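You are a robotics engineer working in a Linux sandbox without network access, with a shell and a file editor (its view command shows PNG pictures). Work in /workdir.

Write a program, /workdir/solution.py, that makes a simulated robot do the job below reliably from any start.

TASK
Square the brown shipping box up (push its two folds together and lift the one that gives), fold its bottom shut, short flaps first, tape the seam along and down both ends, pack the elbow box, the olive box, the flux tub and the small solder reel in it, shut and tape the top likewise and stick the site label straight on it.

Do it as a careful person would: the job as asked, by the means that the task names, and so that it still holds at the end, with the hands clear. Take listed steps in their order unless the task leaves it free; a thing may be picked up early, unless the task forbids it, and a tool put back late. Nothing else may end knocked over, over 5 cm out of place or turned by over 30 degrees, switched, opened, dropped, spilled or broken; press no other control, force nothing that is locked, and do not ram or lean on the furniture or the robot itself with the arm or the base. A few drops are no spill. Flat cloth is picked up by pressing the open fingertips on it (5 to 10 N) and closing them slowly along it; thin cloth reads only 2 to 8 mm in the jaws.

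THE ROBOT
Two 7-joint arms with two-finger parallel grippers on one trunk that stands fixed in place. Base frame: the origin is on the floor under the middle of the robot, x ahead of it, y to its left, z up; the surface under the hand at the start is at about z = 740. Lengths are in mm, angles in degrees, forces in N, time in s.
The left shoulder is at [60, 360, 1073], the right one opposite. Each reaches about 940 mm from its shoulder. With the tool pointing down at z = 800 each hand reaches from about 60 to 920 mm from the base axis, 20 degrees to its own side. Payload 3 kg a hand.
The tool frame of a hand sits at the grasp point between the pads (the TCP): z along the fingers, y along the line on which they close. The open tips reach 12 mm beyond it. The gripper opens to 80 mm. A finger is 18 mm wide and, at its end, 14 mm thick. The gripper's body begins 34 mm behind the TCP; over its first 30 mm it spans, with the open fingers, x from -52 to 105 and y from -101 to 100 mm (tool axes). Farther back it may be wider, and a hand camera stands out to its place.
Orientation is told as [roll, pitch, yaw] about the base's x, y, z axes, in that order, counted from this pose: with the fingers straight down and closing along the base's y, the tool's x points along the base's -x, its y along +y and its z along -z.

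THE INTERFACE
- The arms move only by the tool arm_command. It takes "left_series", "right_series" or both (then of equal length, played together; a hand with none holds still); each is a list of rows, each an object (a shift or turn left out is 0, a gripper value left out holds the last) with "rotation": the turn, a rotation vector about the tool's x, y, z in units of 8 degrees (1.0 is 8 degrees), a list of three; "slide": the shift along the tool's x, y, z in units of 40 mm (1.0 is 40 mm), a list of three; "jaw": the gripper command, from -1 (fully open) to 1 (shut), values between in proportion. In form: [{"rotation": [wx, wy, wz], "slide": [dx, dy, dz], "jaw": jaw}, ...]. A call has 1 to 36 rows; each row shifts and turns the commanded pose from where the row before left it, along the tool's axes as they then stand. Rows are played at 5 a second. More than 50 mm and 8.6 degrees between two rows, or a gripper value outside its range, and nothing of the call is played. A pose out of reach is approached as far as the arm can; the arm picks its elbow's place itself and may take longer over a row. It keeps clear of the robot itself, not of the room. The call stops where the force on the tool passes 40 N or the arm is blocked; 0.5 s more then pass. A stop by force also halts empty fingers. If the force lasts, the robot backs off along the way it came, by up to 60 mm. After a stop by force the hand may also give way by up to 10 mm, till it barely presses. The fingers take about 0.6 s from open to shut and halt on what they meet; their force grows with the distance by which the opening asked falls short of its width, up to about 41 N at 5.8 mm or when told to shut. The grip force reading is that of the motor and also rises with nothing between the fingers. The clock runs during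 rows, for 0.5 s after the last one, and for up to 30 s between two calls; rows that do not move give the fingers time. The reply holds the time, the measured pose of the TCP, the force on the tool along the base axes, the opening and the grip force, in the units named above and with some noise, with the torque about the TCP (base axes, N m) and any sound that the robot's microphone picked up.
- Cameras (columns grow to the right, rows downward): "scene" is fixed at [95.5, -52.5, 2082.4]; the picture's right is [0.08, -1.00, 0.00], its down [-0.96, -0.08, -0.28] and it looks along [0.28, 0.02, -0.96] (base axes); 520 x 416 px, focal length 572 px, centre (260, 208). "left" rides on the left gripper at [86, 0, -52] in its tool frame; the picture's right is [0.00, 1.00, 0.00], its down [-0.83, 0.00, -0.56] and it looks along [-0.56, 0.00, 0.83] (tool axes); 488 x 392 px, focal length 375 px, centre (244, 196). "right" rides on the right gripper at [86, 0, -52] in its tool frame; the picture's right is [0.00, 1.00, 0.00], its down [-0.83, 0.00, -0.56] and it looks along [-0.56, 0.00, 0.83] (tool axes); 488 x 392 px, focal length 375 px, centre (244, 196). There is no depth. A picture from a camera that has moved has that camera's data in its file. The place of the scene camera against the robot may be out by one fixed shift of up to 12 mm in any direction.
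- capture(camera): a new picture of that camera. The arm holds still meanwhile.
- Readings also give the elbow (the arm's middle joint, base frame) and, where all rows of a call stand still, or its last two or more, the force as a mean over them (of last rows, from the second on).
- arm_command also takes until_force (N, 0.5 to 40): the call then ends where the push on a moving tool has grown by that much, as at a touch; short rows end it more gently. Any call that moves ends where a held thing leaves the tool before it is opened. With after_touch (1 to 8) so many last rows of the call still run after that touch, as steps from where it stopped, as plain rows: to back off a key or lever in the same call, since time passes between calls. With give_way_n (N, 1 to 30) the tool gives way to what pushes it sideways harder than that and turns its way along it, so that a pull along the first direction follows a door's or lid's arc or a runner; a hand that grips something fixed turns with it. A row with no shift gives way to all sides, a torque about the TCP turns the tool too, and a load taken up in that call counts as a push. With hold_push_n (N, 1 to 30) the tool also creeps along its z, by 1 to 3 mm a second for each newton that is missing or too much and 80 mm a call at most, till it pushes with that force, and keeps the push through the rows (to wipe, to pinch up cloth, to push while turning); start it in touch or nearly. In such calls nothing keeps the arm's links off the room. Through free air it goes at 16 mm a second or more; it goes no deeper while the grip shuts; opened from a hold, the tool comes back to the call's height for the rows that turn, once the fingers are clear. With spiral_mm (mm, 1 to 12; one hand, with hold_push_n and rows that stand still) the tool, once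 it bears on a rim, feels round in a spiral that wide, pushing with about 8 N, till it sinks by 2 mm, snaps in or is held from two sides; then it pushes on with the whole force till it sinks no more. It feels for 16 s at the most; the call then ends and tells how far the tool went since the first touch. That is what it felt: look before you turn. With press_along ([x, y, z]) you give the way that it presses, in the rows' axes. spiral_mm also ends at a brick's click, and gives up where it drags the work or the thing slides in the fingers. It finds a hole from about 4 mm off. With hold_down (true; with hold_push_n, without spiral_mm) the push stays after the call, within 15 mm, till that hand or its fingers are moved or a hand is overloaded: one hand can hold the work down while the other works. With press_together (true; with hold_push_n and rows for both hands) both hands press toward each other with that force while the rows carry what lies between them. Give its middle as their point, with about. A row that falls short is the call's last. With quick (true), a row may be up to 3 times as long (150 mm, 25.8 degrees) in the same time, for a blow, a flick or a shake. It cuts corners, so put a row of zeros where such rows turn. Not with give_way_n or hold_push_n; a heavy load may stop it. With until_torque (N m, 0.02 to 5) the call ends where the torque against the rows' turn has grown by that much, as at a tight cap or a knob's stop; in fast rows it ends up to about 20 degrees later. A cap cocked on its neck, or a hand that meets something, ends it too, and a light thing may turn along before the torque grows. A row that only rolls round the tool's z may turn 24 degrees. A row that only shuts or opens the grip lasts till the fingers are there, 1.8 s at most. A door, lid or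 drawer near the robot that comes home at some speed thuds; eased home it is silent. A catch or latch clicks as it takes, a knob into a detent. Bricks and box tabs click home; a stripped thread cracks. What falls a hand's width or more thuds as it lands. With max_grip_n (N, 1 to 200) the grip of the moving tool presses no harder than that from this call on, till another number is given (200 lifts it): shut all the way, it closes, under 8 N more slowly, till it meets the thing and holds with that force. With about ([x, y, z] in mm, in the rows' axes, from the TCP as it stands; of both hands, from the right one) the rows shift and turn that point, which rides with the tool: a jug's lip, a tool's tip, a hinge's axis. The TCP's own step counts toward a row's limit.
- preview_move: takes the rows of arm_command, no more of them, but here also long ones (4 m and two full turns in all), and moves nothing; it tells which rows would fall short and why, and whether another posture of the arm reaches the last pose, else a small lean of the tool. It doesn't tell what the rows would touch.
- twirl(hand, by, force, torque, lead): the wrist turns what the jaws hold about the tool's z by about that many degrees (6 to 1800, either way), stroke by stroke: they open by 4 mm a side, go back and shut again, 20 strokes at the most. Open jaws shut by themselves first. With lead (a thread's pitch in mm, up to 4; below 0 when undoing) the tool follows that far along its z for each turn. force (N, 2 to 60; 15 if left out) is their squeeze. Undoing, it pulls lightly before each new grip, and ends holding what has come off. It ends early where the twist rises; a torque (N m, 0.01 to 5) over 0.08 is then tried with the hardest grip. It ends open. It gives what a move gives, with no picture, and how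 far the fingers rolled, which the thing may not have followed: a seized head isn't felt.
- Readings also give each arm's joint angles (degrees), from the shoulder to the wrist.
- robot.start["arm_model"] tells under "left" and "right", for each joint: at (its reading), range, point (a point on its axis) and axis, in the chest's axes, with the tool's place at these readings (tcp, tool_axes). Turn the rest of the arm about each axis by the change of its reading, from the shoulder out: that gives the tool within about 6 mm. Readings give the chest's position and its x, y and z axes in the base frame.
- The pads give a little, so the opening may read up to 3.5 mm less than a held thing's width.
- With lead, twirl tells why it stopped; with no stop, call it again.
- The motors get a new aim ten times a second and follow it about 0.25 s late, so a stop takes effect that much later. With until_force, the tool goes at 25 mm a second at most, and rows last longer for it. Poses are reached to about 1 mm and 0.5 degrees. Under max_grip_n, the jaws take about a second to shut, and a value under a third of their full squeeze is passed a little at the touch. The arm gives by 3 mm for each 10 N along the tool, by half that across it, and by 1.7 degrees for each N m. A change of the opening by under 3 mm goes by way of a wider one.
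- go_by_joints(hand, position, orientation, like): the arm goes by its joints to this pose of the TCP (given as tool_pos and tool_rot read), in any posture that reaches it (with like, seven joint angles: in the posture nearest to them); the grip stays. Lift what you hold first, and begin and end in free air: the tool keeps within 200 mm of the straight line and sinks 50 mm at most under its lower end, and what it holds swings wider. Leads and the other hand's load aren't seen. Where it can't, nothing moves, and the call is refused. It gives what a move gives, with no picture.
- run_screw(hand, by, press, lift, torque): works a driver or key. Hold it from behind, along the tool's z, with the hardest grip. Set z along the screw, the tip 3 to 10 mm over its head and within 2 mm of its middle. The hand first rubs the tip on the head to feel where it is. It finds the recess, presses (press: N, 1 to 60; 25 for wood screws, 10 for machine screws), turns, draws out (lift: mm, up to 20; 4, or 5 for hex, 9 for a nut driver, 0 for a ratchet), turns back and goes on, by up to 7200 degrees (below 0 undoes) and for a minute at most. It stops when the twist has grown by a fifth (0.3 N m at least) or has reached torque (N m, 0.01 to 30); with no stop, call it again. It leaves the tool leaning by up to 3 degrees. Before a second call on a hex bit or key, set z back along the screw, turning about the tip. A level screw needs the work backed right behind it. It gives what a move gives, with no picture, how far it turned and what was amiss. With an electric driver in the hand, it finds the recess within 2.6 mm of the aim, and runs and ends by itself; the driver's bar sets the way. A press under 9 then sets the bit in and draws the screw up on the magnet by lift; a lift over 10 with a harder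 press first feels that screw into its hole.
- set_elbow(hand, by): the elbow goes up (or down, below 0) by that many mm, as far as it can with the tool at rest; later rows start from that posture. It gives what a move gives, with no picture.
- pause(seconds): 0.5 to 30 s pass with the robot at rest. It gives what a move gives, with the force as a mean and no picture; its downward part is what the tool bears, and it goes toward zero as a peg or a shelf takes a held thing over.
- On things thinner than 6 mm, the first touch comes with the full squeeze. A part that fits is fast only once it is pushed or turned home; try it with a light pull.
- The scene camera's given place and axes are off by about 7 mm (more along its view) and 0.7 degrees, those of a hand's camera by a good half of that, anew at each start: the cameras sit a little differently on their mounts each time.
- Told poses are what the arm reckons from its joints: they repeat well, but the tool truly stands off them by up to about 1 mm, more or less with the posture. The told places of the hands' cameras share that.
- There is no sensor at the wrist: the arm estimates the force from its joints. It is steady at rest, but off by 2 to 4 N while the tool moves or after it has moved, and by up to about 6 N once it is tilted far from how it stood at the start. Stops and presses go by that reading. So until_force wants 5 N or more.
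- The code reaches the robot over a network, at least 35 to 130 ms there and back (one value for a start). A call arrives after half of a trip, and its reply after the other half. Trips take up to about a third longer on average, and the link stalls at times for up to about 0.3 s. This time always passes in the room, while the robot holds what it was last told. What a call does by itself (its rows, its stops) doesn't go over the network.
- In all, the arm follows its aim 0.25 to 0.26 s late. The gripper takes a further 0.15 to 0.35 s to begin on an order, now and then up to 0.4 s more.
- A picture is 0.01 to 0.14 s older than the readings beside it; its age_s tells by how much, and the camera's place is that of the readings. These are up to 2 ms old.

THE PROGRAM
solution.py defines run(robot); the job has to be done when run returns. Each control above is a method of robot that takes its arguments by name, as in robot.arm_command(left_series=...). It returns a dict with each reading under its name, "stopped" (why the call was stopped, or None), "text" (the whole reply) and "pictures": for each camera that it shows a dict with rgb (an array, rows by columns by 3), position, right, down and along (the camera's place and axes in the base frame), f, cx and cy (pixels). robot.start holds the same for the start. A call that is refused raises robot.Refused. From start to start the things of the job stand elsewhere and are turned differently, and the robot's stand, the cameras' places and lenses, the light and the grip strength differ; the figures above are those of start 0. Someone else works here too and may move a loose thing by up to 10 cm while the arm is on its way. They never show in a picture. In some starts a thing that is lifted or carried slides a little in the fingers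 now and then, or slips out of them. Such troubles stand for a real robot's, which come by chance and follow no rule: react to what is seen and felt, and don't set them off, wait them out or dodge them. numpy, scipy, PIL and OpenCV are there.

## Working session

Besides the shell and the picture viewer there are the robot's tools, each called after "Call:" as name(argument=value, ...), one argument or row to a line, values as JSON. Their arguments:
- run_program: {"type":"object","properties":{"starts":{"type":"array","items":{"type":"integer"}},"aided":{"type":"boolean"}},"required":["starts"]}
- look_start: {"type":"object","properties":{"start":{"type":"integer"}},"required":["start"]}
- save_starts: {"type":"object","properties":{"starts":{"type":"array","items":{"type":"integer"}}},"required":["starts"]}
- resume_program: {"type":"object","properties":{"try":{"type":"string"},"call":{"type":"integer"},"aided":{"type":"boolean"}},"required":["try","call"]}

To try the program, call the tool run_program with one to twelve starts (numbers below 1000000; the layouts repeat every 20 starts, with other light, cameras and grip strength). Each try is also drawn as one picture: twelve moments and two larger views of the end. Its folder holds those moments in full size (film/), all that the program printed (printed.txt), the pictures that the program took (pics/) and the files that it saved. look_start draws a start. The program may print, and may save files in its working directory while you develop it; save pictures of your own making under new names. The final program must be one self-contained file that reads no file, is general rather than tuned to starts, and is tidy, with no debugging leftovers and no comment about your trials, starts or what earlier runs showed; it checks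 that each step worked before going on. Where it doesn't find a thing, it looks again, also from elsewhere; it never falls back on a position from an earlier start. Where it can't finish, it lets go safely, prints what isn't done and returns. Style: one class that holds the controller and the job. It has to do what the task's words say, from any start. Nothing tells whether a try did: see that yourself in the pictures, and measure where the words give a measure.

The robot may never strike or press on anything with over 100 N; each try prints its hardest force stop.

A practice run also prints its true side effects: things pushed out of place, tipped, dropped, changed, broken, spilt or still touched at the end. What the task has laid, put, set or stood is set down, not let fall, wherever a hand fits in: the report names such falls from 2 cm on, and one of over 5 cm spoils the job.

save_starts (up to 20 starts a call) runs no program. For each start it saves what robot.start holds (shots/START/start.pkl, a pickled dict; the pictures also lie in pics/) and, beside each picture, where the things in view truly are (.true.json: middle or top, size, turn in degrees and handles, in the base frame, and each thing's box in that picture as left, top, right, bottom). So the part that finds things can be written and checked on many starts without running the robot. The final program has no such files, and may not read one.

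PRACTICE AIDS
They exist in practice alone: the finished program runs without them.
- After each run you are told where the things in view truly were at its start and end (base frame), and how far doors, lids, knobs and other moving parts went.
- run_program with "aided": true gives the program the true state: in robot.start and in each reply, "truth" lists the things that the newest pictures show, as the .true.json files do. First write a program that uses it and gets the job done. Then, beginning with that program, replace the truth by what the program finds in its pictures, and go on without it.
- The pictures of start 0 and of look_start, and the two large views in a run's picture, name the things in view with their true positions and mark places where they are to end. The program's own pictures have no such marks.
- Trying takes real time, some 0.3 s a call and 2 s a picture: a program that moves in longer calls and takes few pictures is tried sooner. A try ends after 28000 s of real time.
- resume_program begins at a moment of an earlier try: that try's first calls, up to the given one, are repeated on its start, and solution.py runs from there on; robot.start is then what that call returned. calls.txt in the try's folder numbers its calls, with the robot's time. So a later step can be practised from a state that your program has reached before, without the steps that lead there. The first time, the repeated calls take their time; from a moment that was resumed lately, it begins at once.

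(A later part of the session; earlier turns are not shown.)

```bash
cd /workdir && sed -n 1,520p solution.py
```

```text
"""Sets up a shipping box, packs it, tapes it shut and labels it.

Lengths are in mm and angles in degrees. A pose is a pair (position, axes). A place on the table is
[x, y, yaw]. At the box, v points across it away from the robot and u along its seam to the right.
"""
import math

import cv2
import numpy as np
from scipy.ndimage import map_coordinates
from scipy.optimize import minimize
from scipy.spatial.transform import Rotation

HANDS = ('left', 'right')
UP = np.array([0.0, 0.0, 1.0])
FINGERS_DOWN = np.diag([-1.0, 1.0, -1.0])
SHOULDER = {'left': (60, 360), 'right': (60, -360)}
HOME = {'left': (450, 300, 1150), 'right': (450, -500, 1150)}
PLAIN_POSTURE = [0, -15, 0, 130, 0, 60, 0]
ELBOW_BACK = [92, 37, -27, 94, -32, 69, -60]
ELBOW_WIDE = [70, -55, -100, 135, -70, 55, -150]
CLAMPING = {'left': [-40, 45, 75, 135, 125, 35, -80], 'right': [-30, 10, 0, 145, 75, 90, -45]}
REACHING_AHEAD = [30, 10, 15, 120, -90, 40, -150]
WOUND_SHOULDER, WOUND_WRIST = -145.0, -203.0
CAMERA_IN_TOOL = (86, 0, -52)
FINGERTIP_DEPTH = 101.7
# Where to look from, in turn: so far ahead of, to the left of and farther from where a thing is expected.
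VIEWS = ((0, 0, 0), (0, 0, 120), (-60, 0, 0), (60, 0, 0), (0, 60, 0), (0, -60, 0),
         (-110, 0, 120), (110, 0, 120), (0, 150, 120), (0, -150, 120))
TABLE = 740.0
TABLE_TINT = (-0.13, -0.18)
SAFE_HEIGHT = 1120.0
ATTEMPTS = 8

LONG, SHORT, WALL, FLAP, CARD = 240.0, 170.0, 101.0, 86.0, 3.5
HALF_U, HALF_V = LONG / 2 + CARD, SHORT / 2 + CARD
RIM_INVERTED, RIM_UPRIGHT = TABLE + FLAP + WALL, TABLE + CARD + WALL
TOP_INVERTED, TOP_UPRIGHT = RIM_INVERTED + 2, RIM_UPRIGHT + 1
SPREAD = -22.0
# For each quarter turn of the box: its bottom flaps, the spot (v, z) of the end walls that the fingers hold, the
# angle by which the cameras first stand out towards the robot, the tools' first and last lean, and their opening.
TURNS = {1: ((0, 0), (-10, 52), 60, (28, 28), 50),
         2: ((90, 90), (-52, 15), 60, (28, 28), 50),
         3: ((90, 90), (-40, 60), 90, (10, 39), 36)}

# The gun as it lies: x towards its nose, z up, from the middle of its outline.
GUN_LEVEL = 769.0
GUN_GRIP = (-127.0, -17.5, 0.0)
GUN_CORE = (33.0, 9.0, 27.0)
GUN_ROLLER = (141.0, -50.0, 0.0)
GUN_REACH = GUN_ROLLER[0] - GUN_GRIP[0]
ROLLER_RADIUS = 12.6
ROLLER_ON_WALL = HALF_U + ROLLER_RADIUS
GUN_HANGING = np.array([[0.0, 0.0, 1.0], [0.0, -1.0, 0.0], [1.0, 0.0, 0.0]])
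GUN_IN_LINE = 66.0
# The ways in which it can rest: rolled about its handle, and with its nose raised, by these angles.
FACE_UP, FACE_DOWN, ON_ROLL, ON_ROLLER, ON_NOSE = GUN_RESTS = (0, 0), (180, 0), (-90, 22), (90, 7), (-90, -48)
NEAREST_GRIP = 312.0
TAIL = 45.0
END_LEAN = -82.0
WEAK_GRIP, FEEBLE_GRIP, JAB_SLIDE = 31.0, 25.0, 3.0
PADS_GIVE, GAP_PER_DEGREE, MOST_PRISED = 1.8, 0.36, 18.0

TRAY_FLOOR, TRAY_RIM = 744.0, 752.0
# name: length, width, height, what marks its top, place across the box, the item that it stands on
ITEMS = {
    'elbow box': (76, 48, 40, 'blue', 40, None),
    'olive box': (54, 40, 32, 'yellow', -32, None),
    'flux tub': (52, 52, 40, 'red', 33, 'elbow box'),
    'small solder reel': (52, 52, 30, 'hole', -29, 'olive box'),
}
REEL_HOLE = 13.0
LABEL_LENGTH, LABEL_WIDTH, LABEL_LEVEL, LABEL_ACROSS = 114.0, 76.0, 815.0, -43.0


class Trouble(Exception):
    """A step did not go as it should."""


class NotFound(Trouble):
    """A thing showed in none of the pictures."""


def vec(*values):
    return np.array(values, float)


def sind(angle):
    return math.sin(math.radians(angle))


def cosd(angle):
    return math.cos(math.radians(angle))


def wrap(angle, period=360):
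    return (angle + period / 2) % period - period / 2


def turned(axis, angle):
    return Rotation.from_rotvec(np.asarray(axis, float) * math.radians(angle)).as_matrix()


def tool_axes(along, camera_side):
    """The axes of a tool whose fingers point one way while its camera stands out to another."""
    z = along / np.linalg.norm(along)
    x = camera_side - (camera_side @ z) * z
    x = x / np.linalg.norm(x)
    return np.column_stack([x, np.cross(z, x), z])


def touching(point, axes, spot):
    """The pose that brings a spot of the tool to a point."""
    return point - axes @ vec(*spot), axes


def shifted(pose, shift):
    return pose[0] + shift, pose[1]


def box_frame(place, height):
    """The middle of a place at some height, with its directions u and v."""
    v = vec(cosd(place[2]), sind(place[2]), 0)
    return vec(place[0], place[1], height), np.cross(v, UP), v


def block(xs, ys, zs):
    return np.array([(x, y, z) for x in xs for y in ys for z in zs], float)


def drum(x, y, radius, zs):
    return np.array([(x + radius * cosd(a), y + radius * sind(a), z) for a in range(0, 360, 15) for z in zs])


def ring(x, y, radius, half_width, zs):
    return [drum(x + radius * cosd(a), y + radius * sind(a), half_width, zs) for a in range(0, 360, 20)]


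def carton(quarters, bottom, top):
    """The squared box on the table as a shape.

    It has been rolled away from the robot by so many quarter turns from upright; bottom and top
    are the angles by which its (short, long) flaps are folded in.
    """
    plates = []
    for reach, span, order, kind in ((HALF_U, HALF_V, [1, 0, 2], 0), (HALF_V, HALF_U, [0, 1, 2], 1)):
        for side in (1, -1):
            plates.append(block([side * reach], [-span, span], [-WALL / 2, WALL / 2])[:, order])
            for end, angle in ((-1, bottom[kind]), (1, top[kind])):
                hinge = WALL / 2 + CARD * sind(angle)
                edges = ((reach, hinge), (reach - FLAP * sind(angle), hinge + FLAP * cosd(angle)))
                plates.append(np.array([(side * a, b, end * z) for a, z in edges
                                        for b in (4 - span, span - 4)])[:, order])
    plates = np.array(plates) @ turned((0, 1, 0), 90 * quarters).T
    return {'brown': list(plates + UP * (TABLE - plates[..., 2].min()))}


def item_top(name, size=None):
    length, width, height = size or ITEMS[name][:3]
    colour, z = ITEMS[name][3], [TRAY_FLOOR + height]
    if colour == 'hole':
        return {colour: [drum(0, 0, REEL_HOLE / 2, z)], 'glossy green': ring(0, 0, REEL_HOLE, 2, z)}
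    if length == width:
        return {colour: [drum(0, 0, width / 2, z)]}
    ends = [-length / 2, length / 2]
    return {colour: [block(ends, [1, width / 2], z)], 'white': [block(ends, [-width / 2, 1], z)]}


def item_body(length, width, zs):
    return drum(0, 0, width / 2, zs) if length == width else block(*vec(-1, 1) * [[length], [width]] / 2, zs)


def tumbled_item(length, width, height):
    x, y, z = vec(-1, 1) * length / 2, vec(-1, 1) * width / 2, [TABLE + height / 2]
    margin = [block(side * (x[1] + vec(10, 22)), y, z) for side in (1, -1)]
    margin += [block(x, side * (y[1] + vec(10, 22)), z) for side in (1, -1)]
    return {'foreign': [item_body(length, width, [TABLE, TABLE + height])], 'bare': margin}


def label_sheet(level):
    return {'white': [block([-LABEL_LENGTH / 2, LABEL_LENGTH / 2], [-LABEL_WIDTH / 2, LABEL_WIDTH / 2], [level])]}


def outline(corners, place):
    return ((corners @ turned(UP, place[2]).T)[:, :2] + place[:2]).astype(np.float32)


def depth_in(corners, point):
    """How deep a point lies within an outline; below 0 outside."""
    return cv2.pointPolygonTest(cv2.convexHull(corners), (float(point[0]), float(point[1])), True)


def hand_underside(gap):
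    return np.vstack([block([-31, 31], np.linspace(-101, 101, 9), [-34]), block([-52], [-17, 17], [-45, -62, -80]),
                      block([45, 65, 85, 105], [-20, 20], [-37]), block([-9, 9], [-gap / 2 - 14, gap / 2 + 14], [12])])


def right_wrist_underside(pose):
    """The wrist stands nearer to the shoulder than the hand does, and bulges to the left."""
    behind = pose[0] - pose[1][:, 2] * 207
    azimuth = math.degrees(math.atan2(behind[1] - SHOULDER['right'][1], behind[0] - SHOULDER['right'][0]))
    return behind + block([-140, -90, -40], [-55, 40, 130], [-55]) @ turned(UP, azimuth).T


def resting(points, rest):
    """Points of the gun as they stand when it rests on the table in one of its ways."""
    axes = turned((0, 1, 0), -rest[1]) @ turned((1, 0, 0), rest[0])
    return points @ axes.T + UP * (TABLE - (GUN_BODY @ axes.T)[:, 2].min())


def fallen_gun(rest):
    handle, spine = (resting(block([-153, -46], *section), rest) for section in (([-28, -7], [-15, 15]), ([-17], [0])))
    beside = {'not red': [np.vstack([spine + (0, side * aside, 0) for aside in (25, 31)]) for side in (1, -1)]}
    if rest == FACE_DOWN:
        core = drum(33, 9, 35, [-25])
        return {'red': [handle, resting(core[core[:, 1] > 22], rest)], **beside,
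                'roll': [resting(piece, rest) for piece in ring(33, 9, 47, 6, [-25]) if piece[:, 1].min() > 20]}
    roll = resting(GUN_ROLL, rest)
    ahead, _, above = (roll - roll.mean(0)).T
    showing = (above > 15) & ((ahead > -15) | (rest != ON_NOSE))
    return {'red': [handle], 'tape': [roll[showing], resting(drum(141, -50, 11, [-22, 22]), rest)], **beside}


GUN_ROLL = drum(33, 9, 55, [-29, 28])
GUN_BODY = np.vstack([GUN_ROLL, block([-153, -90], [-28, -7], [0]), drum(141, -50, 13, [0])[::3]])
# A shape names, for each colour, the convex pieces that show it.
FLAT_BOX = {'brown': [block([-136, 136], [-205, 205], [TABLE + 8])]}
LABEL_ON_FEEDER = {**label_sheet(LABEL_LEVEL), 'dark': [block([62, 80], [-50, 50], [812])]
                   + [block([-15, 62], [side * 43, side * 54], [812]) for side in (1, -1)]}
LYING_GUN = {'red': [drum(33, 9, 38, [797]), block([-153, -24], [-28, -7], [754, 785])],
             'roll': ring(33, 9, 47, 6, [794])}
GUN_SHAPES = [LYING_GUN] + [fallen_gun(rest) for rest in GUN_RESTS[1:]]


class Packer:
    def __init__(self, robot):
        self.robot = robot
        self.readings = {}
        self.rips = 0
        self.note(robot.start)
        self.aim = {hand: self.pose(hand) for hand in HANDS}
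        self.mount_error = {hand: np.zeros(3) for hand in HANDS}
        self.sight_error = {hand: np.zeros(2) for hand in HANDS}
        self.colour_cast = {hand: np.zeros(2) for hand in HANDS}
        self.view = None
        self.box = None
        self.gun = None
        self.gun_rest = None
        self.gun_home = None
        self.gun_berth = None
        self.elbow_room = None
        self.label = None
        self.items = {}
        self.dropped = set()
        self.placed = set()
        self.lying_place = None
        self.work_place = None
        self.roller_in_tool = None
        self.gun_in_tool = None
        self.core_size = None
        self.core_depth = None
        self.handle_width = None
        self.release = None
        self.lost_at = None

    # ---------------------------------------------------------------- moving

    def note(self, reply):
        self.readings.update(reply)
        self.rips += sum(line.count('rip') for line in reply['text'].splitlines() if line.startswith('heard'))
        return reply

    def pose(self, hand):
        turn = Rotation.from_euler('xyz', self.readings[hand + '_tool_rot'], degrees=True).as_matrix()
        return vec(*self.readings[hand + '_tool_pos']), turn @ FINGERS_DOWN

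    def force(self, hand):
        return vec(*self.readings[hand + '_ft_force'])

    def opening(self, hand):
        return self.readings[hand + '_finger_gap']

    def pause(self, seconds):
        self.note(self.robot.pause(seconds=seconds))

    def grip(self, hand, gap, squeeze=200):
        rows = [{'jaw': 1 - gap / 40}] + [{}] * 3
        for _ in range(2):
            if not self.note(self.robot.arm_command(**{hand + '_series': rows}, max_grip_n=squeeze))['stopped']:
                break

    def rows_through(self, ways, step, turn):
        """Rows that lead each hand from its commanded pose through its list of poses, in step."""
        rows = {hand: [] for hand in ways}
        at = {hand: self.aim[hand] for hand in ways}
        for k in range(max(map(len, ways.values()))):
            goals = {hand: way[min(k, len(way) - 1)] for hand, way in ways.items()}
            shifts = {hand: goals[hand][0] - at[hand][0] for hand in ways}
            turns = {hand: Rotation.from_matrix(at[hand][1].T @ goals[hand][1]).as_rotvec() for hand in ways}
            count = math.ceil(max([0.5] + [np.linalg.norm(shifts[hand]) / step for hand in ways]
                                  + [math.degrees(np.linalg.norm(turns[hand])) / turn for hand in ways]))
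            for hand in ways:
                for i in range(count):
                    axes = at[hand][1] @ Rotation.from_rotvec(turns[hand] * i / count).as_matrix()
                    rows[hand].append({'slide': (axes.T @ shifts[hand] / count / 40).tolist(),
                                       'rotation': (np.degrees(turns[hand]) / count / 8).tolist()})
            at = goals
        return rows

    def attempt(self, left=None, right=None, step=45, turn=8, gap=None, pressing=False, **options):
        """Moves through lists of poses and tells whether the hands got to the end.

        A hand that is pressing goes on from its commanded pose, a free one from its measured pose.
        """
        ways = {hand: way for hand, way in zip(HANDS, (left, right)) if way}
        if not pressing:
            self.aim.update({hand: self.pose(hand) for hand in ways})
        rows = self.rows_through(ways, step, turn)
        if gap is not None:
            for series in rows.values():
                series[0]['jaw'] = 1 - gap / 40
        for first in range(0, max(map(len, rows.values())), 36):
            part = {hand + '_series': series[first:first + 36] for hand, series in rows.items()}
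            reply = self.note(self.robot.arm_command(**part, **options))
            if reply['stopped'] or 'out of reach' in reply['text']:
                self.aim.update({hand: self.pose(hand) for hand in ways})
                if 'left the tool' in (reply['stopped'] or ''):
                    self.lost_at = self.pose('left' if 'left hand' in reply['stopped'] else 'right')[0]
                    raise Trouble('what was held slipped out of the fingers')
                return False
        self.aim.update({hand: way[-1] for hand, way in ways.items()})
        return True

    def move(self, *ways, **options):
        if not self.attempt(*ways, **options):
            raise Trouble(self.readings['stopped'] or 'a pose was out of reach')

    def move_both(self, pairs, **options):
        self.move([pair[0] for pair in pairs], [pair[1] for pair in pairs], **options)

    @staticmethod
    def tilt_and_yaw(axes, near):
        """Splits an orientation into a tilt and a yaw, which is counted within half a turn of a given one."""
        hinge = np.cross(-UP, axes[:, 2])
        size = np.linalg.norm(hinge)
        tilt = hinge / max(size, 1e-9) * math.atan2(size, -axes[2, 2])
        level = Rotation.from_rotvec(-tilt).as_matrix() @ axes @ FINGERS_DOWN
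        return np.append(tilt, near + wrap(math.degrees(math.atan2(level[1, 0], level[0, 0])) - near))

    def way_over(self, hand, goal, height):
        """Up to a height, across while the wrist turns the way that it can, and down to a pose."""
        sense = 1 if hand == 'left' else -1
        rolled = sense * (self.readings[hand + '_joint angles'][6] - 30)
        ends = [np.concatenate([position[:2], [max(position[2], height)], self.tilt_and_yaw(axes, near)])
                for (position, axes), near in ((self.pose(hand), rolled), (goal, -sense * 75))]
        return [(at[:3], Rotation.from_rotvec(at[3:6]).as_matrix() @ turned(UP, at[6]) @ FINGERS_DOWN)
                for at in np.linspace(*ends, 7)] + [goal]

    def travel(self, left=None, right=None, height=SAFE_HEIGHT, gap=None):
        goals = {hand: goal for hand, goal in zip(HANDS, (left, right)) if goal}
        if self.attempt(**{hand: self.way_over(hand, goal, height) for hand, goal in goals.items()}, gap=gap):
            return
        if self.readings['stopped']:
            raise Trouble(self.readings['stopped'])
        for hand, goal in goals.items():
            way = self.way_over(hand, goal, height)
            if self.attempt(**{hand: way}):
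                continue
            self.swing(hand, way[-2])
            self.move(**{hand: [goal]})

    def swing(self, hand, pose, **options):
        orientation = Rotation.from_matrix(pose[1] @ FINGERS_DOWN).as_euler('xyz', degrees=True)
        try:
            self.note(self.robot.go_by_joints(hand=hand, position=pose[0].tolist(),
                                              orientation=orientation.tolist(), **options))
        except self.robot.Refused as refusal:
            raise Trouble(f'the {hand} hand found no way: {refusal}') from refusal

    def reach(self, hand, pose, posture):
        """Takes a hand to a pose in free air, if it can with its arm in a certain posture."""
        try:
            self.swing(hand, pose, like=posture)
        except Trouble:
            self.travel(**{hand: pose})

    @staticmethod
    def outward_lean(hand, position, within, share=1):
        """The turn that leans a hand outwards within some distance of its shoulder, which the elbow needs."""
        outwards = np.append(position[:2] - SHOULDER[hand], 0)
        distance = np.linalg.norm(outwards)
        return turned(np.cross(UP, outwards / distance), np.clip((within - distance) / 5, 0, 16) * share)

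    def raise_elbow(self, hand, height):
        missing = height - self.readings[hand + '_elbow'][2]
        if missing > 20:
            self.note(self.robot.set_elbow(hand=hand, by=missing))

    def unwind(self, hand):
        """Brings an arm whose shoulder or elbow has wound up back into its plain posture."""
        joints = self.readings[hand + '_joint angles']
        if max(abs(joints[0]), abs(joints[2]), 2 * abs(joints[4])) > 60:
            self.reach(hand, self.pose(hand), PLAIN_POSTURE)

    def go_home(self, *hands):
        self.travel(**{hand: (vec(*HOME[hand]), FINGERS_DOWN) for hand in hands or HANDS})
        for hand in hands or HANDS:
            self.unwind(hand)

    def withdraw(self, step=15, **shifts):
        """Shifts hands from where they stand, as far as they get."""
        self.attempt(**{hand: [shifted(self.pose(hand), shift)] for hand, shift in shifts.items()}, step=step)

    def let_go(self):
        """Puts down what the hands hold, lifts them from wherever a step left them and takes them home."""
        if self.release:
            self.release()
            self.release = None
        self.withdraw(**{hand: UP * np.clip(SAFE_HEIGHT - self.pose(hand)[0][2], 0, 200) for hand in HANDS})
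        for hand in HANDS:
            self.go_home(hand)
            self.swing(hand, self.pose(hand), like=PLAIN_POSTURE)

    # ---------------------------------------------------------------- seeing

    def calibrate(self, hand, pictures):
        """Reads a camera's colour cast off the table and its mounting error off the open fingertips."""
        rgb = cv2.GaussianBlur(pictures[-1]['rgb'], (0, 0), 1.2) + 4.0
        red, blue = np.log(rgb[..., 0] / rgb[..., 1]), np.log(rgb[..., 2] / rgb[..., 1])
        tints = np.stack([red, blue], 2)[(red < 0.1) & (blue > -0.45) & (rgb[..., 1] > 60) & (rgb.max(2) < 250)]
        table = np.median(tints[tints.sum(1) <= np.percentile(tints.sum(1), 25)], 0)
        for _ in range(3):
            table = np.median(tints[np.linalg.norm(tints - table, axis=1) < 0.09], 0)
        self.colour_cast[hand] = table - TABLE_TINT
        bright = np.max([cv2.GaussianBlur(picture['rgb'], (0, 0), 0.8).max(2) for picture in pictures], 0)[270:]
        pads = []
        for corner in (bright[:, :160], bright[:, :-161:-1]):
            dark = (corner < np.median(corner[75:95, 55:75]) + 18).astype(np.uint8)
            parts = cv2.connectedComponents(cv2.morphologyEx(dark, cv2.MORPH_OPEN, np.ones((3, 3))))[1]
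            rows, columns = np.nonzero(parts == np.median(parts[75:95, 55:75]))
            if not len(rows) or rows.min() == 0 or columns.max() > 135:
                return
            pads.append((columns.max(), rows.min() + 270))
        (left_reach, left_top), (right_reach, right_top) = pads
        if abs(left_top - right_top) < 7:
            focal, middle_x, middle_y = (pictures[-1][key] for key in ('f', 'cx', 'cy'))
            depth = focal * 80 / (2 * middle_x - left_reach - right_reach - 1)
            self.mount_error[hand] = vec((right_reach - left_reach) / 2 * depth / focal,
                                         32.2 - ((left_top + right_top) / 2 - middle_y) * depth / focal,
                                         FINGERTIP_DEPTH - depth)

    def capture(self, hand):
        return self.robot.capture(camera=hand)['pictures'][hand]

    def develop(self, hand, picture):
        """A picture with its camera's corrected place and, for each colour, how surely each pixel has it."""
        axes = np.column_stack([picture[key] for key in ('right', 'down', 'along')])
        gains = np.exp(-np.insert(self.colour_cast[hand], 1, 0))
        rgb = np.minimum((cv2.GaussianBlur(picture['rgb'], (0, 0), 0.8) + 4.0) * gains, 259 * gains.min())
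        red, blue = np.log(rgb[..., 0] / rgb[..., 1]), np.log(rgb[..., 2] / rgb[..., 1])
        value = rgb.max(2) / np.percentile(rgb.max(2), 99.5)

        def surely(*margins):
            return np.clip(np.min(margins, 0), -1, 1).astype(np.float32)

        plain = 4 - np.hypot(red, blue) / 0.07
        colours = {
            'brown': surely((red - 0.06) / 0.08, (-0.27 - blue) / 0.07, (0.85 - red) / 0.1),
            'tape': surely((red - 0.15) / 0.08, (-0.56 - blue) / 0.08, (0.9 - red) / 0.1),
            'table': surely((-0.02 - red) / 0.05, (-0.06 - blue) / 0.05, (red + 0.4) / 0.1),
            'red': surely((red - 0.25) / 0.15, (red + blue - 0.15) / 0.15, (blue + 0.4) / 0.1),
            'blue': surely((blue - red - 0.25) / 0.12, blue / 0.05, (value - 0.6) / 0.1),
            'yellow': surely((-0.1 - blue) / 0.08, (0.04 - 0.25 * blue - red) / 0.06, (red + 0.11) / 0.05,
                             (value - 0.6) / 0.1),
            'hole': surely((0.58 - value / cv2.morphologyEx(value, cv2.MORPH_CLOSE, np.ones((25, 25)))) / 0.15),
            'glossy green': surely(np.maximum(-0.08 - red, value - 0.8) / 0.1, (value - 0.13) / 0.05),
            'dark': surely((0.62 - value) / 0.1, plain),
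            'white': surely((value - 0.6) / 0.38, plain),
        }
        glaring_tape = surely((value - 0.88) / 0.06, (red - 0.02) / 0.04, (-0.08 - blue) / 0.06, (0.85 - red) / 0.1)
        colours['roll'] = np.maximum(colours['brown'], glaring_tape)
        for name in ('blue', 'yellow', 'white', 'tape'):
            colours[name] = cv2.morphologyEx(colours[name], cv2.MORPH_CLOSE, np.ones((7, 7)))
        foreign = surely(-colours['table'], -colours['brown'], (value - 0.3) / 0.1)
        colours['foreign'] = np.maximum(foreign, colours['yellow'])
        colours['bare'] = np.maximum(colours['table'], np.minimum(-foreign, 0))
        colours['not red'] = -colours['red']
        offset = self.mount_error[hand] - np.append(self.sight_error[hand], 0) * FINGERTIP_DEPTH
        return {'position': vec(*picture['position']) + axes @ offset, 'axes': axes, 'focal': picture['f'],
                'middle': vec(picture['cx'], picture['cy']) - 0.5 - self.sight_error[hand] * picture['f'],
                'colours': colours, 'warmth': red - blue, 'brightness': np.log(rgb[..., 1])}

    def look(self, hand):
        self.view = self.develop(hand, self.capture(hand))
        return self.view

    @staticmethod
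    def viewpoint(hand, point, distance, slant=19, around=0):
        """The pose from which a hand's camera sees a point, from the side of that arm's shoulder or around it."""
        azimuth = around + math.degrees(math.atan2(point[1] - SHOULDER[hand][1], point[0] - SHOULDER[hand][0]))
        axes = turned(UP, azimuth) @ turned((0, 1, 0), 15) @ FINGERS_DOWN
        sight = turned(UP, azimuth) @ vec(sind(slant), 0, -cosd(slant))
        return touching(point - sight * distance, axes, CAMERA_IN_TOOL)

    def look_from(self, hand, viewpoint):
        """Looks from a viewpoint, or from as near to it as the hand gets."""
        try:
            self.travel(**{hand: viewpoint}, height=min(SAFE_HEIGHT, viewpoint[0][2] + 80), gap=80)
        except Trouble:
            if self.readings['stopped']:
                raise
        return self.look(hand)

    @staticmethod
    def pixels(view, points):
        seen = (points - view['position']) @ view['axes']
        return view['middle'] + view['focal'] * seen[..., :2] / np.maximum(seen[..., 2:], 1)

    def sample(self, layer, points):
        """The values of a layer of the last picture at some points in space; 0 outside of the picture."""
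```

```bash
cd /workdir && sed -n 520,1010p solution.py
```

```text
        """The values of a layer of the last picture at some points in space; 0 outside of the picture."""
        return map_coordinates(layer, self.pixels(self.view, points).T[::-1], order=1)

    @staticmethod
    def on_level(view, pixels, level):
        rays = np.column_stack([(pixels - view['middle']) / view['focal'], np.ones(len(pixels))]) @ view['axes'].T
        return view['position'] + rays * ((level - view['position'][2]) / np.minimum(rays[:, 2:], -0.05))

    def overlap(self, view, shape, origin, axes):
        """The sum of a picture's agreement with a shape over the shape's pixels, and their number."""
        total = count = 0
        for colour, pieces in shape.items():
            mask = np.zeros(view['colours'][colour].shape, np.uint8)
            for piece in pieces:
                corners = np.clip(self.pixels(view, piece @ axes.T + origin), -4000, 4000)
                cv2.fillConvexPoly(mask, cv2.convexHull(np.round(corners * 16).astype(np.int32)), 1, shift=4)
            area = cv2.countNonZero(mask)
            total += cv2.mean(view['colours'][colour], mask)[0] * area
            count += area
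        return total, count

    def agreement(self, view, shape, place):
        return self.overlap(view, shape, vec(place[0], place[1], 0), turned(UP, place[2]))

    @staticmethod
    def climb(gain, start, steps):
        for scale in (1.0, 0.4):
            simplex = np.vstack([start, start + np.diag(steps) * scale])
            start = minimize(lambda x: -gain(x), start, method='Nelder-Mead',
                             options={'initial_simplex': simplex, 'xatol': 0.1, 'fatol': 1e9, 'maxfev': 150}).x
        return start

    def fit(self, view, shape, guess):
        """The place near a guess where a shape agrees best with a picture, and how well (1 at best)."""
        place = self.climb(lambda p: self.agreement(view, shape, p)[0], vec(*guess), (8, 8, 5))
        total, count = self.agreement(view, shape, place)
        return place, total / max(count, 50)

    def spot(self, view, shape, yaws, least=0.6):
        """Searches a whole picture for a shape, from the patches that have its first piece's colour and size."""
        colour, pieces = next(iter(shape.items()))
        single = colour != 'brown'
        corners = pieces[0] if single else np.vstack(pieces)
        size = cv2.contourArea(cv2.convexHull(corners[:, :2].astype(np.float32)))
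        level, middle = corners[:, 2].max(), corners.mean(0)
        mask = (view['colours'][colour] > (0.6 if colour == 'white' else 0)).astype(np.uint8)
        mask = cv2.morphologyEx(mask, cv2.MORPH_OPEN, np.ones((3, 3)))
        best, quality = None, least
        for border in cv2.findContours(mask, cv2.RETR_LIST, cv2.CHAIN_APPROX_SIMPLE)[0]:
            patch = cv2.convexHull(self.on_level(view, border[:, 0], level)[:, :2].astype(np.float32))
            cut_off = border.min() == 0 or (border[:, 0] >= vec(*mask.shape[::-1]) - 1).any()
            if (single and cut_off) or not 0.45 < cv2.contourArea(patch) / size < (1.9 if single else 4):
                continue
            centre = vec(*cv2.minAreaRect(patch)[0], 0)
            guesses = [np.append((centre - turned(UP, yaw) @ middle)[:2], yaw) for yaw in yaws]
            place, match = self.fit(view, shape, max(guesses, key=lambda p: self.agreement(view, shape, p)[0]))
            if match > quality and all(self.agreement(view, dict([part]), place)[0] > 0 for part in shape.items()):
                best, quality = place, match
        return best

    def recognise(self, view, shapes, yaws):
        """The place of a thing in a picture, if it shows there, and which of some shapes fits it best."""
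        spotted = [self.spot(view, shape, yaws) for shape in shapes]
        first = next((place for place in spotted if place is not None), None)
        if first is None:
            return None, None
        places = [self.fit(view, shape, first if place is None else place)[0] for shape, place in zip(shapes, spotted)]
        best = int(np.argmax([self.agreement(view, *pair)[0] for pair in zip(shapes, places)]))
        return places[best], best

    def find(self, name, hand, shapes, guess, distance, yaws, slant=19):
        """Looks at where a thing is expected, and round about if it is not there, and recognises it."""
        target = vec(guess[0], guess[1], max(piece[:, 2].max() for pieces in shapes[0].values() for piece in pieces))
        for _ in range(4):
            for ahead, aside, farther in VIEWS:
                pose = self.viewpoint(hand, target + vec(ahead, aside, 0), distance + farther, slant)
                place, which = self.recognise(self.look_from(hand, pose), shapes, yaws)
                if place is not None and math.dist(place[:2], target[:2]) > 0.12 * distance:
                    target[:2] = place[:2]
                    break
                if place is not None and not farther:
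                    return place, which
            else:
                break
        raise NotFound(f'the {name} was not found')

    def still_there(self, hand, shape, place):
        """A last look before the fingers go down, since someone may have moved the thing."""
        view = self.look(hand)
        total, count = self.agreement(view, shape, place)
        seen, match = self.fit(view, shape, place)
        gained = self.agreement(view, shape, seen)[0] - total
        return match > 0 and (gained < 0.04 * count or math.dist(seen[:2], place[:2]) < 12)

    def find_box(self, *shapes, distance=370):
        """Finds the box and tells which of some shapes it has."""
        self.box, which = self.find('box', 'right', shapes, self.box, distance, range(-40, 41, 10))
        return which

    def expect_box(self, *shapes):
        if self.find_box(*shapes):
            raise Trouble('the box does not look as it should')

    def find_gun(self):
        guess, self.lost_at = self.gun if self.lost_at is None else self.lost_at, None
        self.gun, which = self.find('tape gun', 'right', GUN_SHAPES, guess, 420, range(0, 360, 8))
        self.gun[2], self.gun_rest = wrap(self.gun[2]), GUN_RESTS[which]

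    def find_item(self, name):
        """Finds an item by its top or, if it has tumbled in a fall, by its outline. Returns its size and shape."""
        def find_as(shapes):
            self.items[name], which = self.find(name, 'left', list(shapes.values()), self.items[name], 280,
                                                range(0, 360, 15), 6)
            return list(shapes.items())[which]

        length, width, height = ITEMS[name][:3]
        sizes = ((length, width, height), (length, height, width), (width, height, length))
        printed = sizes[:2] if name in self.dropped and length > width else sizes[:1]
        try:
            return find_as({size: item_top(name, size) for size in printed})
        except NotFound:
            if name not in self.dropped:
                raise
        return find_as({size: tumbled_item(*size) for size in sizes})

    def find_label(self):
        self.label = self.find('label', 'left', [LABEL_ON_FEEDER], self.label, 330, range(-40, 41, 10), 12)[0]

    def align_camera(self, hand, shape, place, level, around):
        """Finds how a camera is tilted on its mount: seen from two sides, a thing must lie at one place."""
        point = vec(place[0], place[1], level)
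        places, levers = [], []
        for angle in (0, around):
            view = self.look_from(hand, self.viewpoint(hand, point, 380, 22, angle))
            seen, match = self.fit(view, shape, place)
            if match < 0.5:
                return
            axes, distance = view['axes'], np.linalg.norm(point - view['position'])
            places.append(seen[:2])
            levers.append((distance - FINGERTIP_DEPTH) * (axes - np.outer(axes[:, 2], axes[2] / axes[2, 2]))[:2, :2])
        if abs(np.linalg.det(levers[0] - levers[1])) > 250 ** 2:
            tilt = np.linalg.solve(levers[0] - levers[1], places[1] - places[0])
            if np.linalg.norm(tilt) < math.radians(2):
                self.sight_error[hand] += tilt

    def align_cameras(self):
        self.find_gun()
        self.gun_home = self.gun_berth = self.gun
        self.align_camera('right', LYING_GUN, self.gun, 797, 130)
        self.go_home('right')
        self.find_label()
        self.align_camera('left', LABEL_ON_FEEDER, self.label, LABEL_LEVEL, -130)

    def survey(self):
        """Looks the table over, and chooses where to lay the squared box and where to work on it."""
        axes = turned((0, 1, 0), 15) @ FINGERS_DOWN
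        sought = {'box': (FLAT_BOX, range(-40, 41, 10)), 'tape gun': (LYING_GUN, range(-60, 61, 8)),
                  'label': (LABEL_ON_FEEDER, range(-40, 41, 10))}
        sought.update({name: (item_top(name), range(0, 360, 15)) for name in ITEMS})
        rounds = (((330, 150), (330, -470)), ((440, 260), (380, -230)), ((470, 40), (480, -480)),
                  ((330, 330), (520, -230)), ((380, 40), (400, -650)))
        pictures = {hand: [self.robot.start['pictures'][hand]] for hand in HANDS}
        found, edges = {}, []
        for number, cameras in enumerate(rounds):
            self.travel(*(touching(vec(x, y, 1270), axes, CAMERA_IN_TOOL) for x, y in cameras), gap=80)
            for hand in HANDS:
                pictures[hand].append(self.capture(hand))
                self.calibrate(hand, pictures[hand])
                view = self.develop(hand, pictures[hand][-1])
                if number == 0:
                    rows = np.nonzero((view['colours']['table'][:, 120:-120] > 0).mean(1) > 0.3)[0]
                    edges += [self.on_level(view, np.array([[view['middle'][0], row]]), TABLE)[0, 0] for row in rows[:1]]
                for name, (shape, yaws) in sought.items():
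                    if name not in found and (hand == 'right') == (name in ('box', 'tape gun')):
                        place = self.spot(view, shape, yaws)
                        if place is not None:
                            found[name] = place
            if number and len(found) > 3 and all(name in found or name in ITEMS for name in sought):
                break
        else:
            raise Trouble('not found: ' + ', '.join(name for name in sought if name not in found))
        self.box, self.gun, self.label = found['box'], found['tape gun'], found['label']
        among_items = np.median([found[name] for name in ITEMS if name in found], 0)
        for name in ITEMS:
            if name in found and math.dist(found[name][:2], among_items[:2]) < 140:
                self.items[name] = found[name]
            else:
                self.items[name] = among_items
                self.find_item(name)
        self.align_cameras()
        nearest = outline(FLAT_BOX['brown'][0], self.box)[:, 0].min()
        x = max([490.0] + [min(edge, nearest) + 115 for edge in edges])
        beside = [place[1] - 65 for place in self.items.values()]
        beside += [corner[1] for corner in self.feeder_outline() if corner[0] < x + 180]
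        y = float(np.clip(min(beside) - HALF_U - 35, -200, -160))
        self.work_place = vec(x, y, 0)

    def feeder_outline(self):
        return outline(block(np.linspace(-57, 86, 6), [-60, 60], [0]), self.label)

    def box_obstacle(self, spread=0):
        corners = block([-HALF_V - spread, HALF_V + spread], [-HALF_U, HALF_U], [0])
        return outline(corners, self.box), RIM_UPRIGHT + FLAP

    def obstacles(self, but=None):
        """The things to the left of the box, each as an outline with the height of its top."""
        things = [(outline(item_body(*ITEMS[name][:2], [0]), place), TRAY_FLOOR + ITEMS[name][2])
                  for name, place in self.items.items() if name != but]
        return things + [(self.feeder_outline(), LABEL_LEVEL)]

    @staticmethod
    def clearance(pose, gap, obstacles, more_points=()):
        points = [*hand_underside(gap) @ pose[1].T + pose[0], *more_points]
        return min(max(point[2] - top, -depth_in(corners, point)) for corners, top in obstacles for point in points)
    # ---------------------------------------------------------------- squaring and turning the box

    @staticmethod
    def on_folds(place, opened, lift, squeeze, leans, slope=None):
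        """Both hands at the two folds of the tube.

        Its wall creases are opened by an angle, its lower crease is lifted off the table, and its lower
        long wall has a slope (by default the one that keeps the folds level). Once the tube is open, that
        crease stays in one place, since it would jam if it had to slide on the table.
        """
        middle, u, _ = box_frame(place, TABLE + 4 + lift)
        if slope is None:
            slope = math.degrees(math.atan2(SHORT * sind(opened), LONG + SHORT * cosd(opened)))
        left = LONG * (-u * cosd(slope) + UP * sind(slope))
        right = SHORT * (u * cosd(opened - slope) + UP * sind(opened - slope))
        crease = middle + u * np.interp(opened, (30, 85), (-(left + right) @ u / 2, 108))
        inward = squeeze - 3 * sind(min(opened, 90))
        deep = np.interp(opened, (10, 30, 60, 120), (4, 3, 3, -6))
        return (touching(crease + left + u * inward, tool_axes(u * sind(leans[0]) - UP * cosd(leans[0]), -u),
                         (-9, 0, 10)),
                touching(crease + right - u * inward, tool_axes(-u * sind(leans[1]) - UP * cosd(leans[1]), u),
                         (-9, 0, deep)))

    def make_room(self):
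        """Moves the gun and slides the flat box aside, as far as that is needed for the hands to fit beside it."""
        tray = np.append(np.mean(list(self.items.values()), 0)[:2], self.items['olive box'][2])
        obstacles = self.obstacles() + [(outline(block([-108, 108], [-108, 108], [0]), tray), TRAY_RIM)]
        way = box_frame((0, 0, min(self.box[2], 0)), 0)[1]
        for shift in range(0, 61, 10):
            goal = self.box + way * shift
            if self.clearance(self.on_folds(goal, 2, 0, -5, (0, -8), 0)[0], 50, obstacles) > 3:
                break
        self.lying_place = vec(self.work_place[0], np.clip(goal[1], -240, -130), 0)
        self.elbow_room = np.vstack([outline(block([-136, 136], [-212, 0], [0]), goal),
                                     outline(block([-105, 105], [-255], [0]), goal),
                                     outline(block([-110, 110], [-260], [0]), self.lying_place)])
        self.recover_gun()
        self.ready_gun()
        if shift:
            above = vec(self.box[0], self.box[1], TABLE + 40), turned(UP, self.box[2] + 90) @ FINGERS_DOWN
            self.travel(right=above, gap=50)
            self.attempt(right=[shifted(above, -UP * 30)], step=3, until_force=6)
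            pressed = shifted(self.pose('right'), -UP * 2)
            self.move(right=[pressed, shifted(pressed, way * (shift + 3))], step=4)
            self.move(right=[shifted(self.aim['right'], UP * 40)], step=10, pressing=True)

    def part_hands(self):
        """Sets down the box that is held between the hands."""
        self.attempt(*([shifted(self.pose(hand), -UP * 40)] for hand in HANDS), step=2, until_force=6)
        self.withdraw(5, left=vec(0, 22, 3), right=vec(0, -22, 3))

    def square_up(self):
        """Squeezes the flat box open between its folds, overbends its creases and lays it down square."""
        self.go_home('left')
        if self.find_box(FLAT_BOX, carton(1, (0, 0), (0, 0)), distance=480):
            return
        self.make_room()
        self.find_box(FLAT_BOX, distance=480)
        flat = self.box

        def held_flat(lift, squeeze):
            return self.on_folds(flat, 2, lift, squeeze, (0, -8), None if lift else 0)

        def opening(angle):
            place = flat + (self.lying_place - flat) * np.clip((angle - 25) / 55, 0, 1)
            leans = (max(np.interp(angle, (20, 80), (0, 22)), 1.05 * angle - 95),
                     np.interp(angle, (20, 60, 100), (-8, 8, 0)))
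            return self.on_folds(place, angle, np.interp(angle, (10, 45, 80, 100), (45, 25, 20, 2)),
                                 np.interp(angle, (60, 100), (4, 1)), leans)

        beside = held_flat(0, -6)
        self.travel(*(shifted(pose, UP * 110) for pose in beside), gap=50)
        if not self.still_there('right', FLAT_BOX, flat):
            raise Trouble('the box has been moved')
        self.move_both([[shifted(pose, UP * 50) for pose in beside]], step=25)
        self.move_both([[shifted(pose, UP * 6) for pose in beside]], step=4, until_force=10)
        if not self.attempt(*([pose] for pose in beside), step=1, until_force=10):
            if self.pose('left')[0][2] > beside[0][0][2] + 2.5:
                raise Trouble('the fingers did not get down beside the box')
        self.release = self.part_hands
        self.move_both([held_flat(0, 1.5)], step=4, pressing=True)
        self.move_both([held_flat(*stage) for stage in ((3, 2), (8, 2), (25, 2.5), (45, 3), (45, 4))],
                       step=4, pressing=True)
        self.move_both([opening(angle) for angle in np.arange(4, 131, 3)], pressing=True)
        self.pause(8)
        laying = ((130, 44, 41, 0), (115, 40, 40, 0), (100, 34, 40, -5), (90, 26, 38, -10), (87, 16, 36, -10),
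                  (86, 9, 34, -10), (85, 4, 28, -10))
        self.move_both([self.on_folds(self.lying_place, angle, 1, 2, leans, slope)
                        for angle, slope, *leans in laying], step=10, pressing=True)
        apart = vec(0, 15, 6)
        self.move([shifted(self.aim['left'], apart), shifted(self.aim['left'], vec(0, 20, 200))],
                  [shifted(self.aim['right'], vec(0, -30, 6)), shifted(self.aim['right'], vec(0, -40, 60))],
                  step=15, pressing=True)
        self.box, self.release = self.lying_place, None
        self.go_home('left')
        self.expect_box(carton(1, (0, 0), (0, 0)), FLAT_BOX)

    @staticmethod
    def on_end_walls(quarters, place, angle, lift, half):
        """Both hands at the end walls of the box, which is rolled on by an angle from so many quarter turns."""
        bottom, spot, first, leans, _ = TURNS[quarters]
        corners = np.vstack(carton(quarters, bottom, (0, 0))['brown'])
        corners -= UP * corners[:4, 2].mean()
        roll = turned((0, 1, 0), angle)
        middle, u, v = box_frame(place, TABLE + lift - (corners @ roll.T)[:, 2].min())
        across, _, high = roll @ vec(spot[0], 0, spot[1])
        camera_side = UP * cosd(first - angle) - v * sind(first - angle)
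        lean = np.interp(angle, (0, 90), leans)
        return [touching(middle + v * across + UP * high - side * u * half,
                         tool_axes(side * u * cosd(lean) - camera_side * sind(lean), camera_side), (9, 0, 12))
                for side in (1, -1)]

    def quarter_turn(self, quarters, goal):
        """Clamps the box by its end walls and rolls it a quarter turn away from the robot onto a new place.

        The hands rise as they clamp: a tube that leans grows taller as it is squared, and would jam on the table.
        """
        bottom, *_, gap = TURNS[quarters]
        before, after = carton(quarters, bottom, (0, 0)), carton(quarters + 1, bottom, (0, 0))
        if self.find_box(before, after):
            return
        start = self.box

        def clamp(angle, lift, half):
            place = start + (goal - start) * np.clip((angle - 15) / 65, 0, 1)
            return self.on_end_walls(quarters, place, angle, lift, half)

        tight = HALF_U - 9
        for hand, pose in zip(HANDS, clamp(0, 220, 170)):
            self.reach(hand, pose, CLAMPING[hand])
        self.move_both([clamp(0, 100, 150), clamp(0, 0, 150)], step=30, gap=gap)
        self.raise_elbow('left', 1310)
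        self.move_both([clamp(0, 0, HALF_U + 10)], step=10)
        self.release = self.part_hands
        self.move_both([clamp(0, 3, HALF_U), clamp(0, 9, HALF_U - 4), clamp(0, 16, tight)], step=3, pressing=True)
        self.move_both([clamp(angle, 20, tight) for angle in range(0, 91, 5)], step=20, pressing=True)
        self.move_both([clamp(90, -1, tight)], step=5, pressing=True)
        self.pause(2)
        self.move_both([clamp(90, -1, HALF_U + 4)], step=3, pressing=True)
        self.box, self.release = goal, None
        self.move_both([clamp(90, 0, 140), clamp(90, 130, 160)], step=25)
        self.go_home()
        self.expect_box(after, before)

    # ---------------------------------------------------------------- flaps

    def on_short_flaps(self, rim, angle, lift=0):
        """Both open hands with their inner fingers on the short flaps, their cameras clear of the long ones."""
        middle, u, v = box_frame(self.box, rim - 4)
        radius = np.interp(angle, (0, 15, 90, 105), (75, 72, 36, 34))
        inward = radius * sind(angle) - CARD * cosd(angle) - np.interp(angle, (80, 100), (7, -7))
        height = radius * cosd(angle) + CARD * sind(angle) + lift
        return [touching(middle - side * u * (LONG / 2 - inward) + UP * height,
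                         tool_axes(-UP, -v * cosd(12) - side * u * sind(12)), (0, -side * 47, 12)) for side in (1, -1)]

    def on_long_flaps(self, rim, angle, lift=0, inside=False):
        """Both shut hands on the long flaps, the left one on the near flap."""
        middle, u, v = box_frame(self.box, rim)
        radius = np.interp(angle, (0, 90), (72, 60))
        inward = radius * sind(angle) + (12 if inside else -12 - CARD * cosd(angle))
        height = radius * cosd(angle) + (0 if inside else CARD * sind(angle)) + lift
        return [touching(middle - side * (v * (SHORT / 2 - inward) + u * (45 + lift / 2)) + UP * height,
                         tool_axes(side * u * sind(20) - UP * cosd(20), -side * u), (9, 0, 12)) for side in (1, -1)]

    def go_to_long_flaps(self, rim, angle, *hands):
        """Takes hands off the short flaps and sets them at the long ones."""
        def ways(*pairs):
            return {hand: [pair[HANDS.index(hand)] for pair in pairs] for hand in hands}

        self.move(**{hand: [shifted(self.aim[hand], UP * 135)] for hand in hands}, step=25, pressing=True)
        self.travel(**{hand: way[0] for hand, way in ways(self.on_long_flaps(rim, angle, 50)).items()}, gap=0)
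        self.move(**ways(*(self.on_long_flaps(rim, on) for on in np.arange(angle, 1, 7))), step=20)

    def fold_flaps(self, rim, long_flaps_at):
        """Overbends the short flaps so that they stay down, then folds the long ones over them.

        If they catch, the left hand goes on holding its short flap till the far long flap has taken it over.
        """
        first = long_flaps_at - 14
        near, far = zip(*(self.on_long_flaps(rim, angle) for angle in (10, 20, 30, 40)))
        for caught, overbend in enumerate((156, 162, 166)):
            self.travel(*self.on_short_flaps(rim, -15, 50), gap=80)
            self.move_both([self.on_short_flaps(rim, -15)], step=25)
            self.move_both([self.on_short_flaps(rim, angle) for angle in [*range(0, 150, 15), overbend]],
                           step=15, pressing=True)
            self.pause(10)
            self.move_both([self.on_short_flaps(rim, 125), self.on_short_flaps(rim, 95)], step=25, pressing=True)
            if caught:
                self.move([shifted(self.aim['left'], -35 * box_frame(self.box, 0)[2])], step=10, pressing=True)
                self.go_to_long_flaps(rim, first, 'right')
                self.move(right=far, step=10)
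                self.go_to_long_flaps(rim, first, 'left')
            else:
                self.go_to_long_flaps(rim, first, *HANDS)
            if self.attempt(near, far[-1:] if caught else far, pressing=True, until_force=15):
                break
            self.move_both([self.on_long_flaps(rim, first), self.on_long_flaps(rim, first, 60)], step=20)
        else:
            raise Trouble('the long flaps catch on the short ones')
        self.move_both([self.on_long_flaps(rim, angle) for angle in (50, 60, 75, 88, 93)], step=15, pressing=True)
        self.pause(10)
        self.move_both([self.on_long_flaps(rim, 60), self.on_long_flaps(rim, 30), self.on_long_flaps(rim, 20, 60)],
                       step=20, pressing=True)
        self.go_home()

    def fold_bottom(self):
        shapes = [carton(2, flaps, (0, 0)) for flaps in ((0, 0), (88, 0), (88, 52))]
        if self.find_box(*shapes) < 2:
            self.fold_flaps(RIM_INVERTED, 0)
            self.expect_box(*shapes[::-1])

    # ---------------------------------------------------------------- taping

    def on_gun_handle(self, tipped, lift=0, reach=GUN_REACH):
        """The right hand on the handle of the gun, which is tipped up on its roller by an angle.

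        The hand starts upright and leans to meet the gun, with which it is in line from GUN_IN_LINE on.
        Its camera then faces the side of the roll that is open.
        """
        axes = turned(UP, self.gun[2])
        nose = resting(vec(GUN_ROLLER[0] + ROLLER_RADIUS, GUN_GRIP[1], 0), self.gun_rest) * (1, 1, 0)
        grip = nose + turned((0, 1, 0), tipped) @ vec(-reach - ROLLER_RADIUS, 0, GUN_LEVEL - TABLE)
        lean = np.interp(tipped, (0, GUN_IN_LINE, 90), (0, 90 - GUN_IN_LINE, 0))
        return (vec(self.gun[0], self.gun[1], TABLE + lift) + axes @ grip,
                axes @ turned((0, 1, 0), -lean) @ turned(UP, 180 - self.gun_rest[0]) @ FINGERS_DOWN)

    def on_resting_gun(self, place, along=-65, flip=0, lift=0):
        """The upright right hand on the handle of the gun as it rests, with its camera towards the end or flipped."""
        axes = turned(UP, place[2])
        spot = resting(vec(along, GUN_GRIP[1], 0), self.gun_rest)
        return vec(place[0], place[1], lift) + axes @ spot, axes @ turned(UP, flip) @ FINGERS_DOWN

    def on_gun_roll(self, place, flip, lift=0, tilt=0):
        """The right hand across the roll of the gun, which stands on edge and is tilted onto its plate by an angle."""
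        axes, side = turned(UP, place[2]), np.sign(self.gun_rest[0])
        core, lean = resting(vec(*GUN_CORE[:2], 0), self.gun_rest), turned((0, 1, 0), -self.gun_rest[1] - 8)
        edge, turn = vec(core[0], side * 27, TABLE), turned((1, 0, 0), -side * tilt)
        return (vec(place[0], place[1], lift) + axes @ (edge + turn @ (core + lean @ UP * 40 - edge)),
                axes @ turn @ lean @ turned(UP, flip) @ FINGERS_DOWN)

    def wrist_flips(self, turn=0):
        """The ways round in which the right hand can take the resting gun and turn it by an angle."""
        yaws = {flip: wrap(self.gun[2] + flip - 30) + 30 for flip in (0, 180)}
        return [flip for flip, yaw in yaws.items() if -110 < min(yaw, yaw + turn) and max(yaw, yaw + turn) < 161]

    def holds_gun(self):
        return 17 < self.opening('right') < 38

    def grip_gun(self, squeeze, width=21):
        self.grip('right', 0, squeeze)
        if not -4 < self.opening('right') - width < 6:
            self.grip('right', min(width + 40, 80))
            raise Trouble('the tape gun was missed')

    def room_at_gun(self, pose, gap, *obstacles):
        return self.clearance(pose, gap, [self.box_obstacle(), *obstacles], right_wrist_underside(pose))

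    def abandon_gun(self, pose, gap, height=None):
        """Takes the gun back to where it was gripped, over some height if one is given, and lets go of it."""
        if self.opening('right') > 15:
            if height:
                self.travel(right=shifted(pose, UP * 40), height=height)
            self.attempt(right=[pose], step=5, until_force=8)
        self.grip('right', gap)

    def carry_gun(self, goal, along=-65, flip=0):
        """Moves the resting gun to another place, just clear of the table, and turns it there."""
        def above(place, lift, ahead=0):
            position, axes = self.on_resting_gun(place, along + ahead, flip, lift)
            return position, lean @ axes

        lean = self.outward_lean('right', self.on_resting_gun(self.gun, along)[0], 300)
        flat = self.gun_rest in (FACE_UP, FACE_DOWN)
        self.travel(right=above(self.gun, 110 - 40 * flat, 50), height=1000, gap=60)
        self.move(right=[above(self.gun, 80 - 40 * flat), above(self.gun, 0)], step=10)
        self.grip_gun(200, 21 if flat else 30)
        self.release = lambda: self.grip('right', 60)
```

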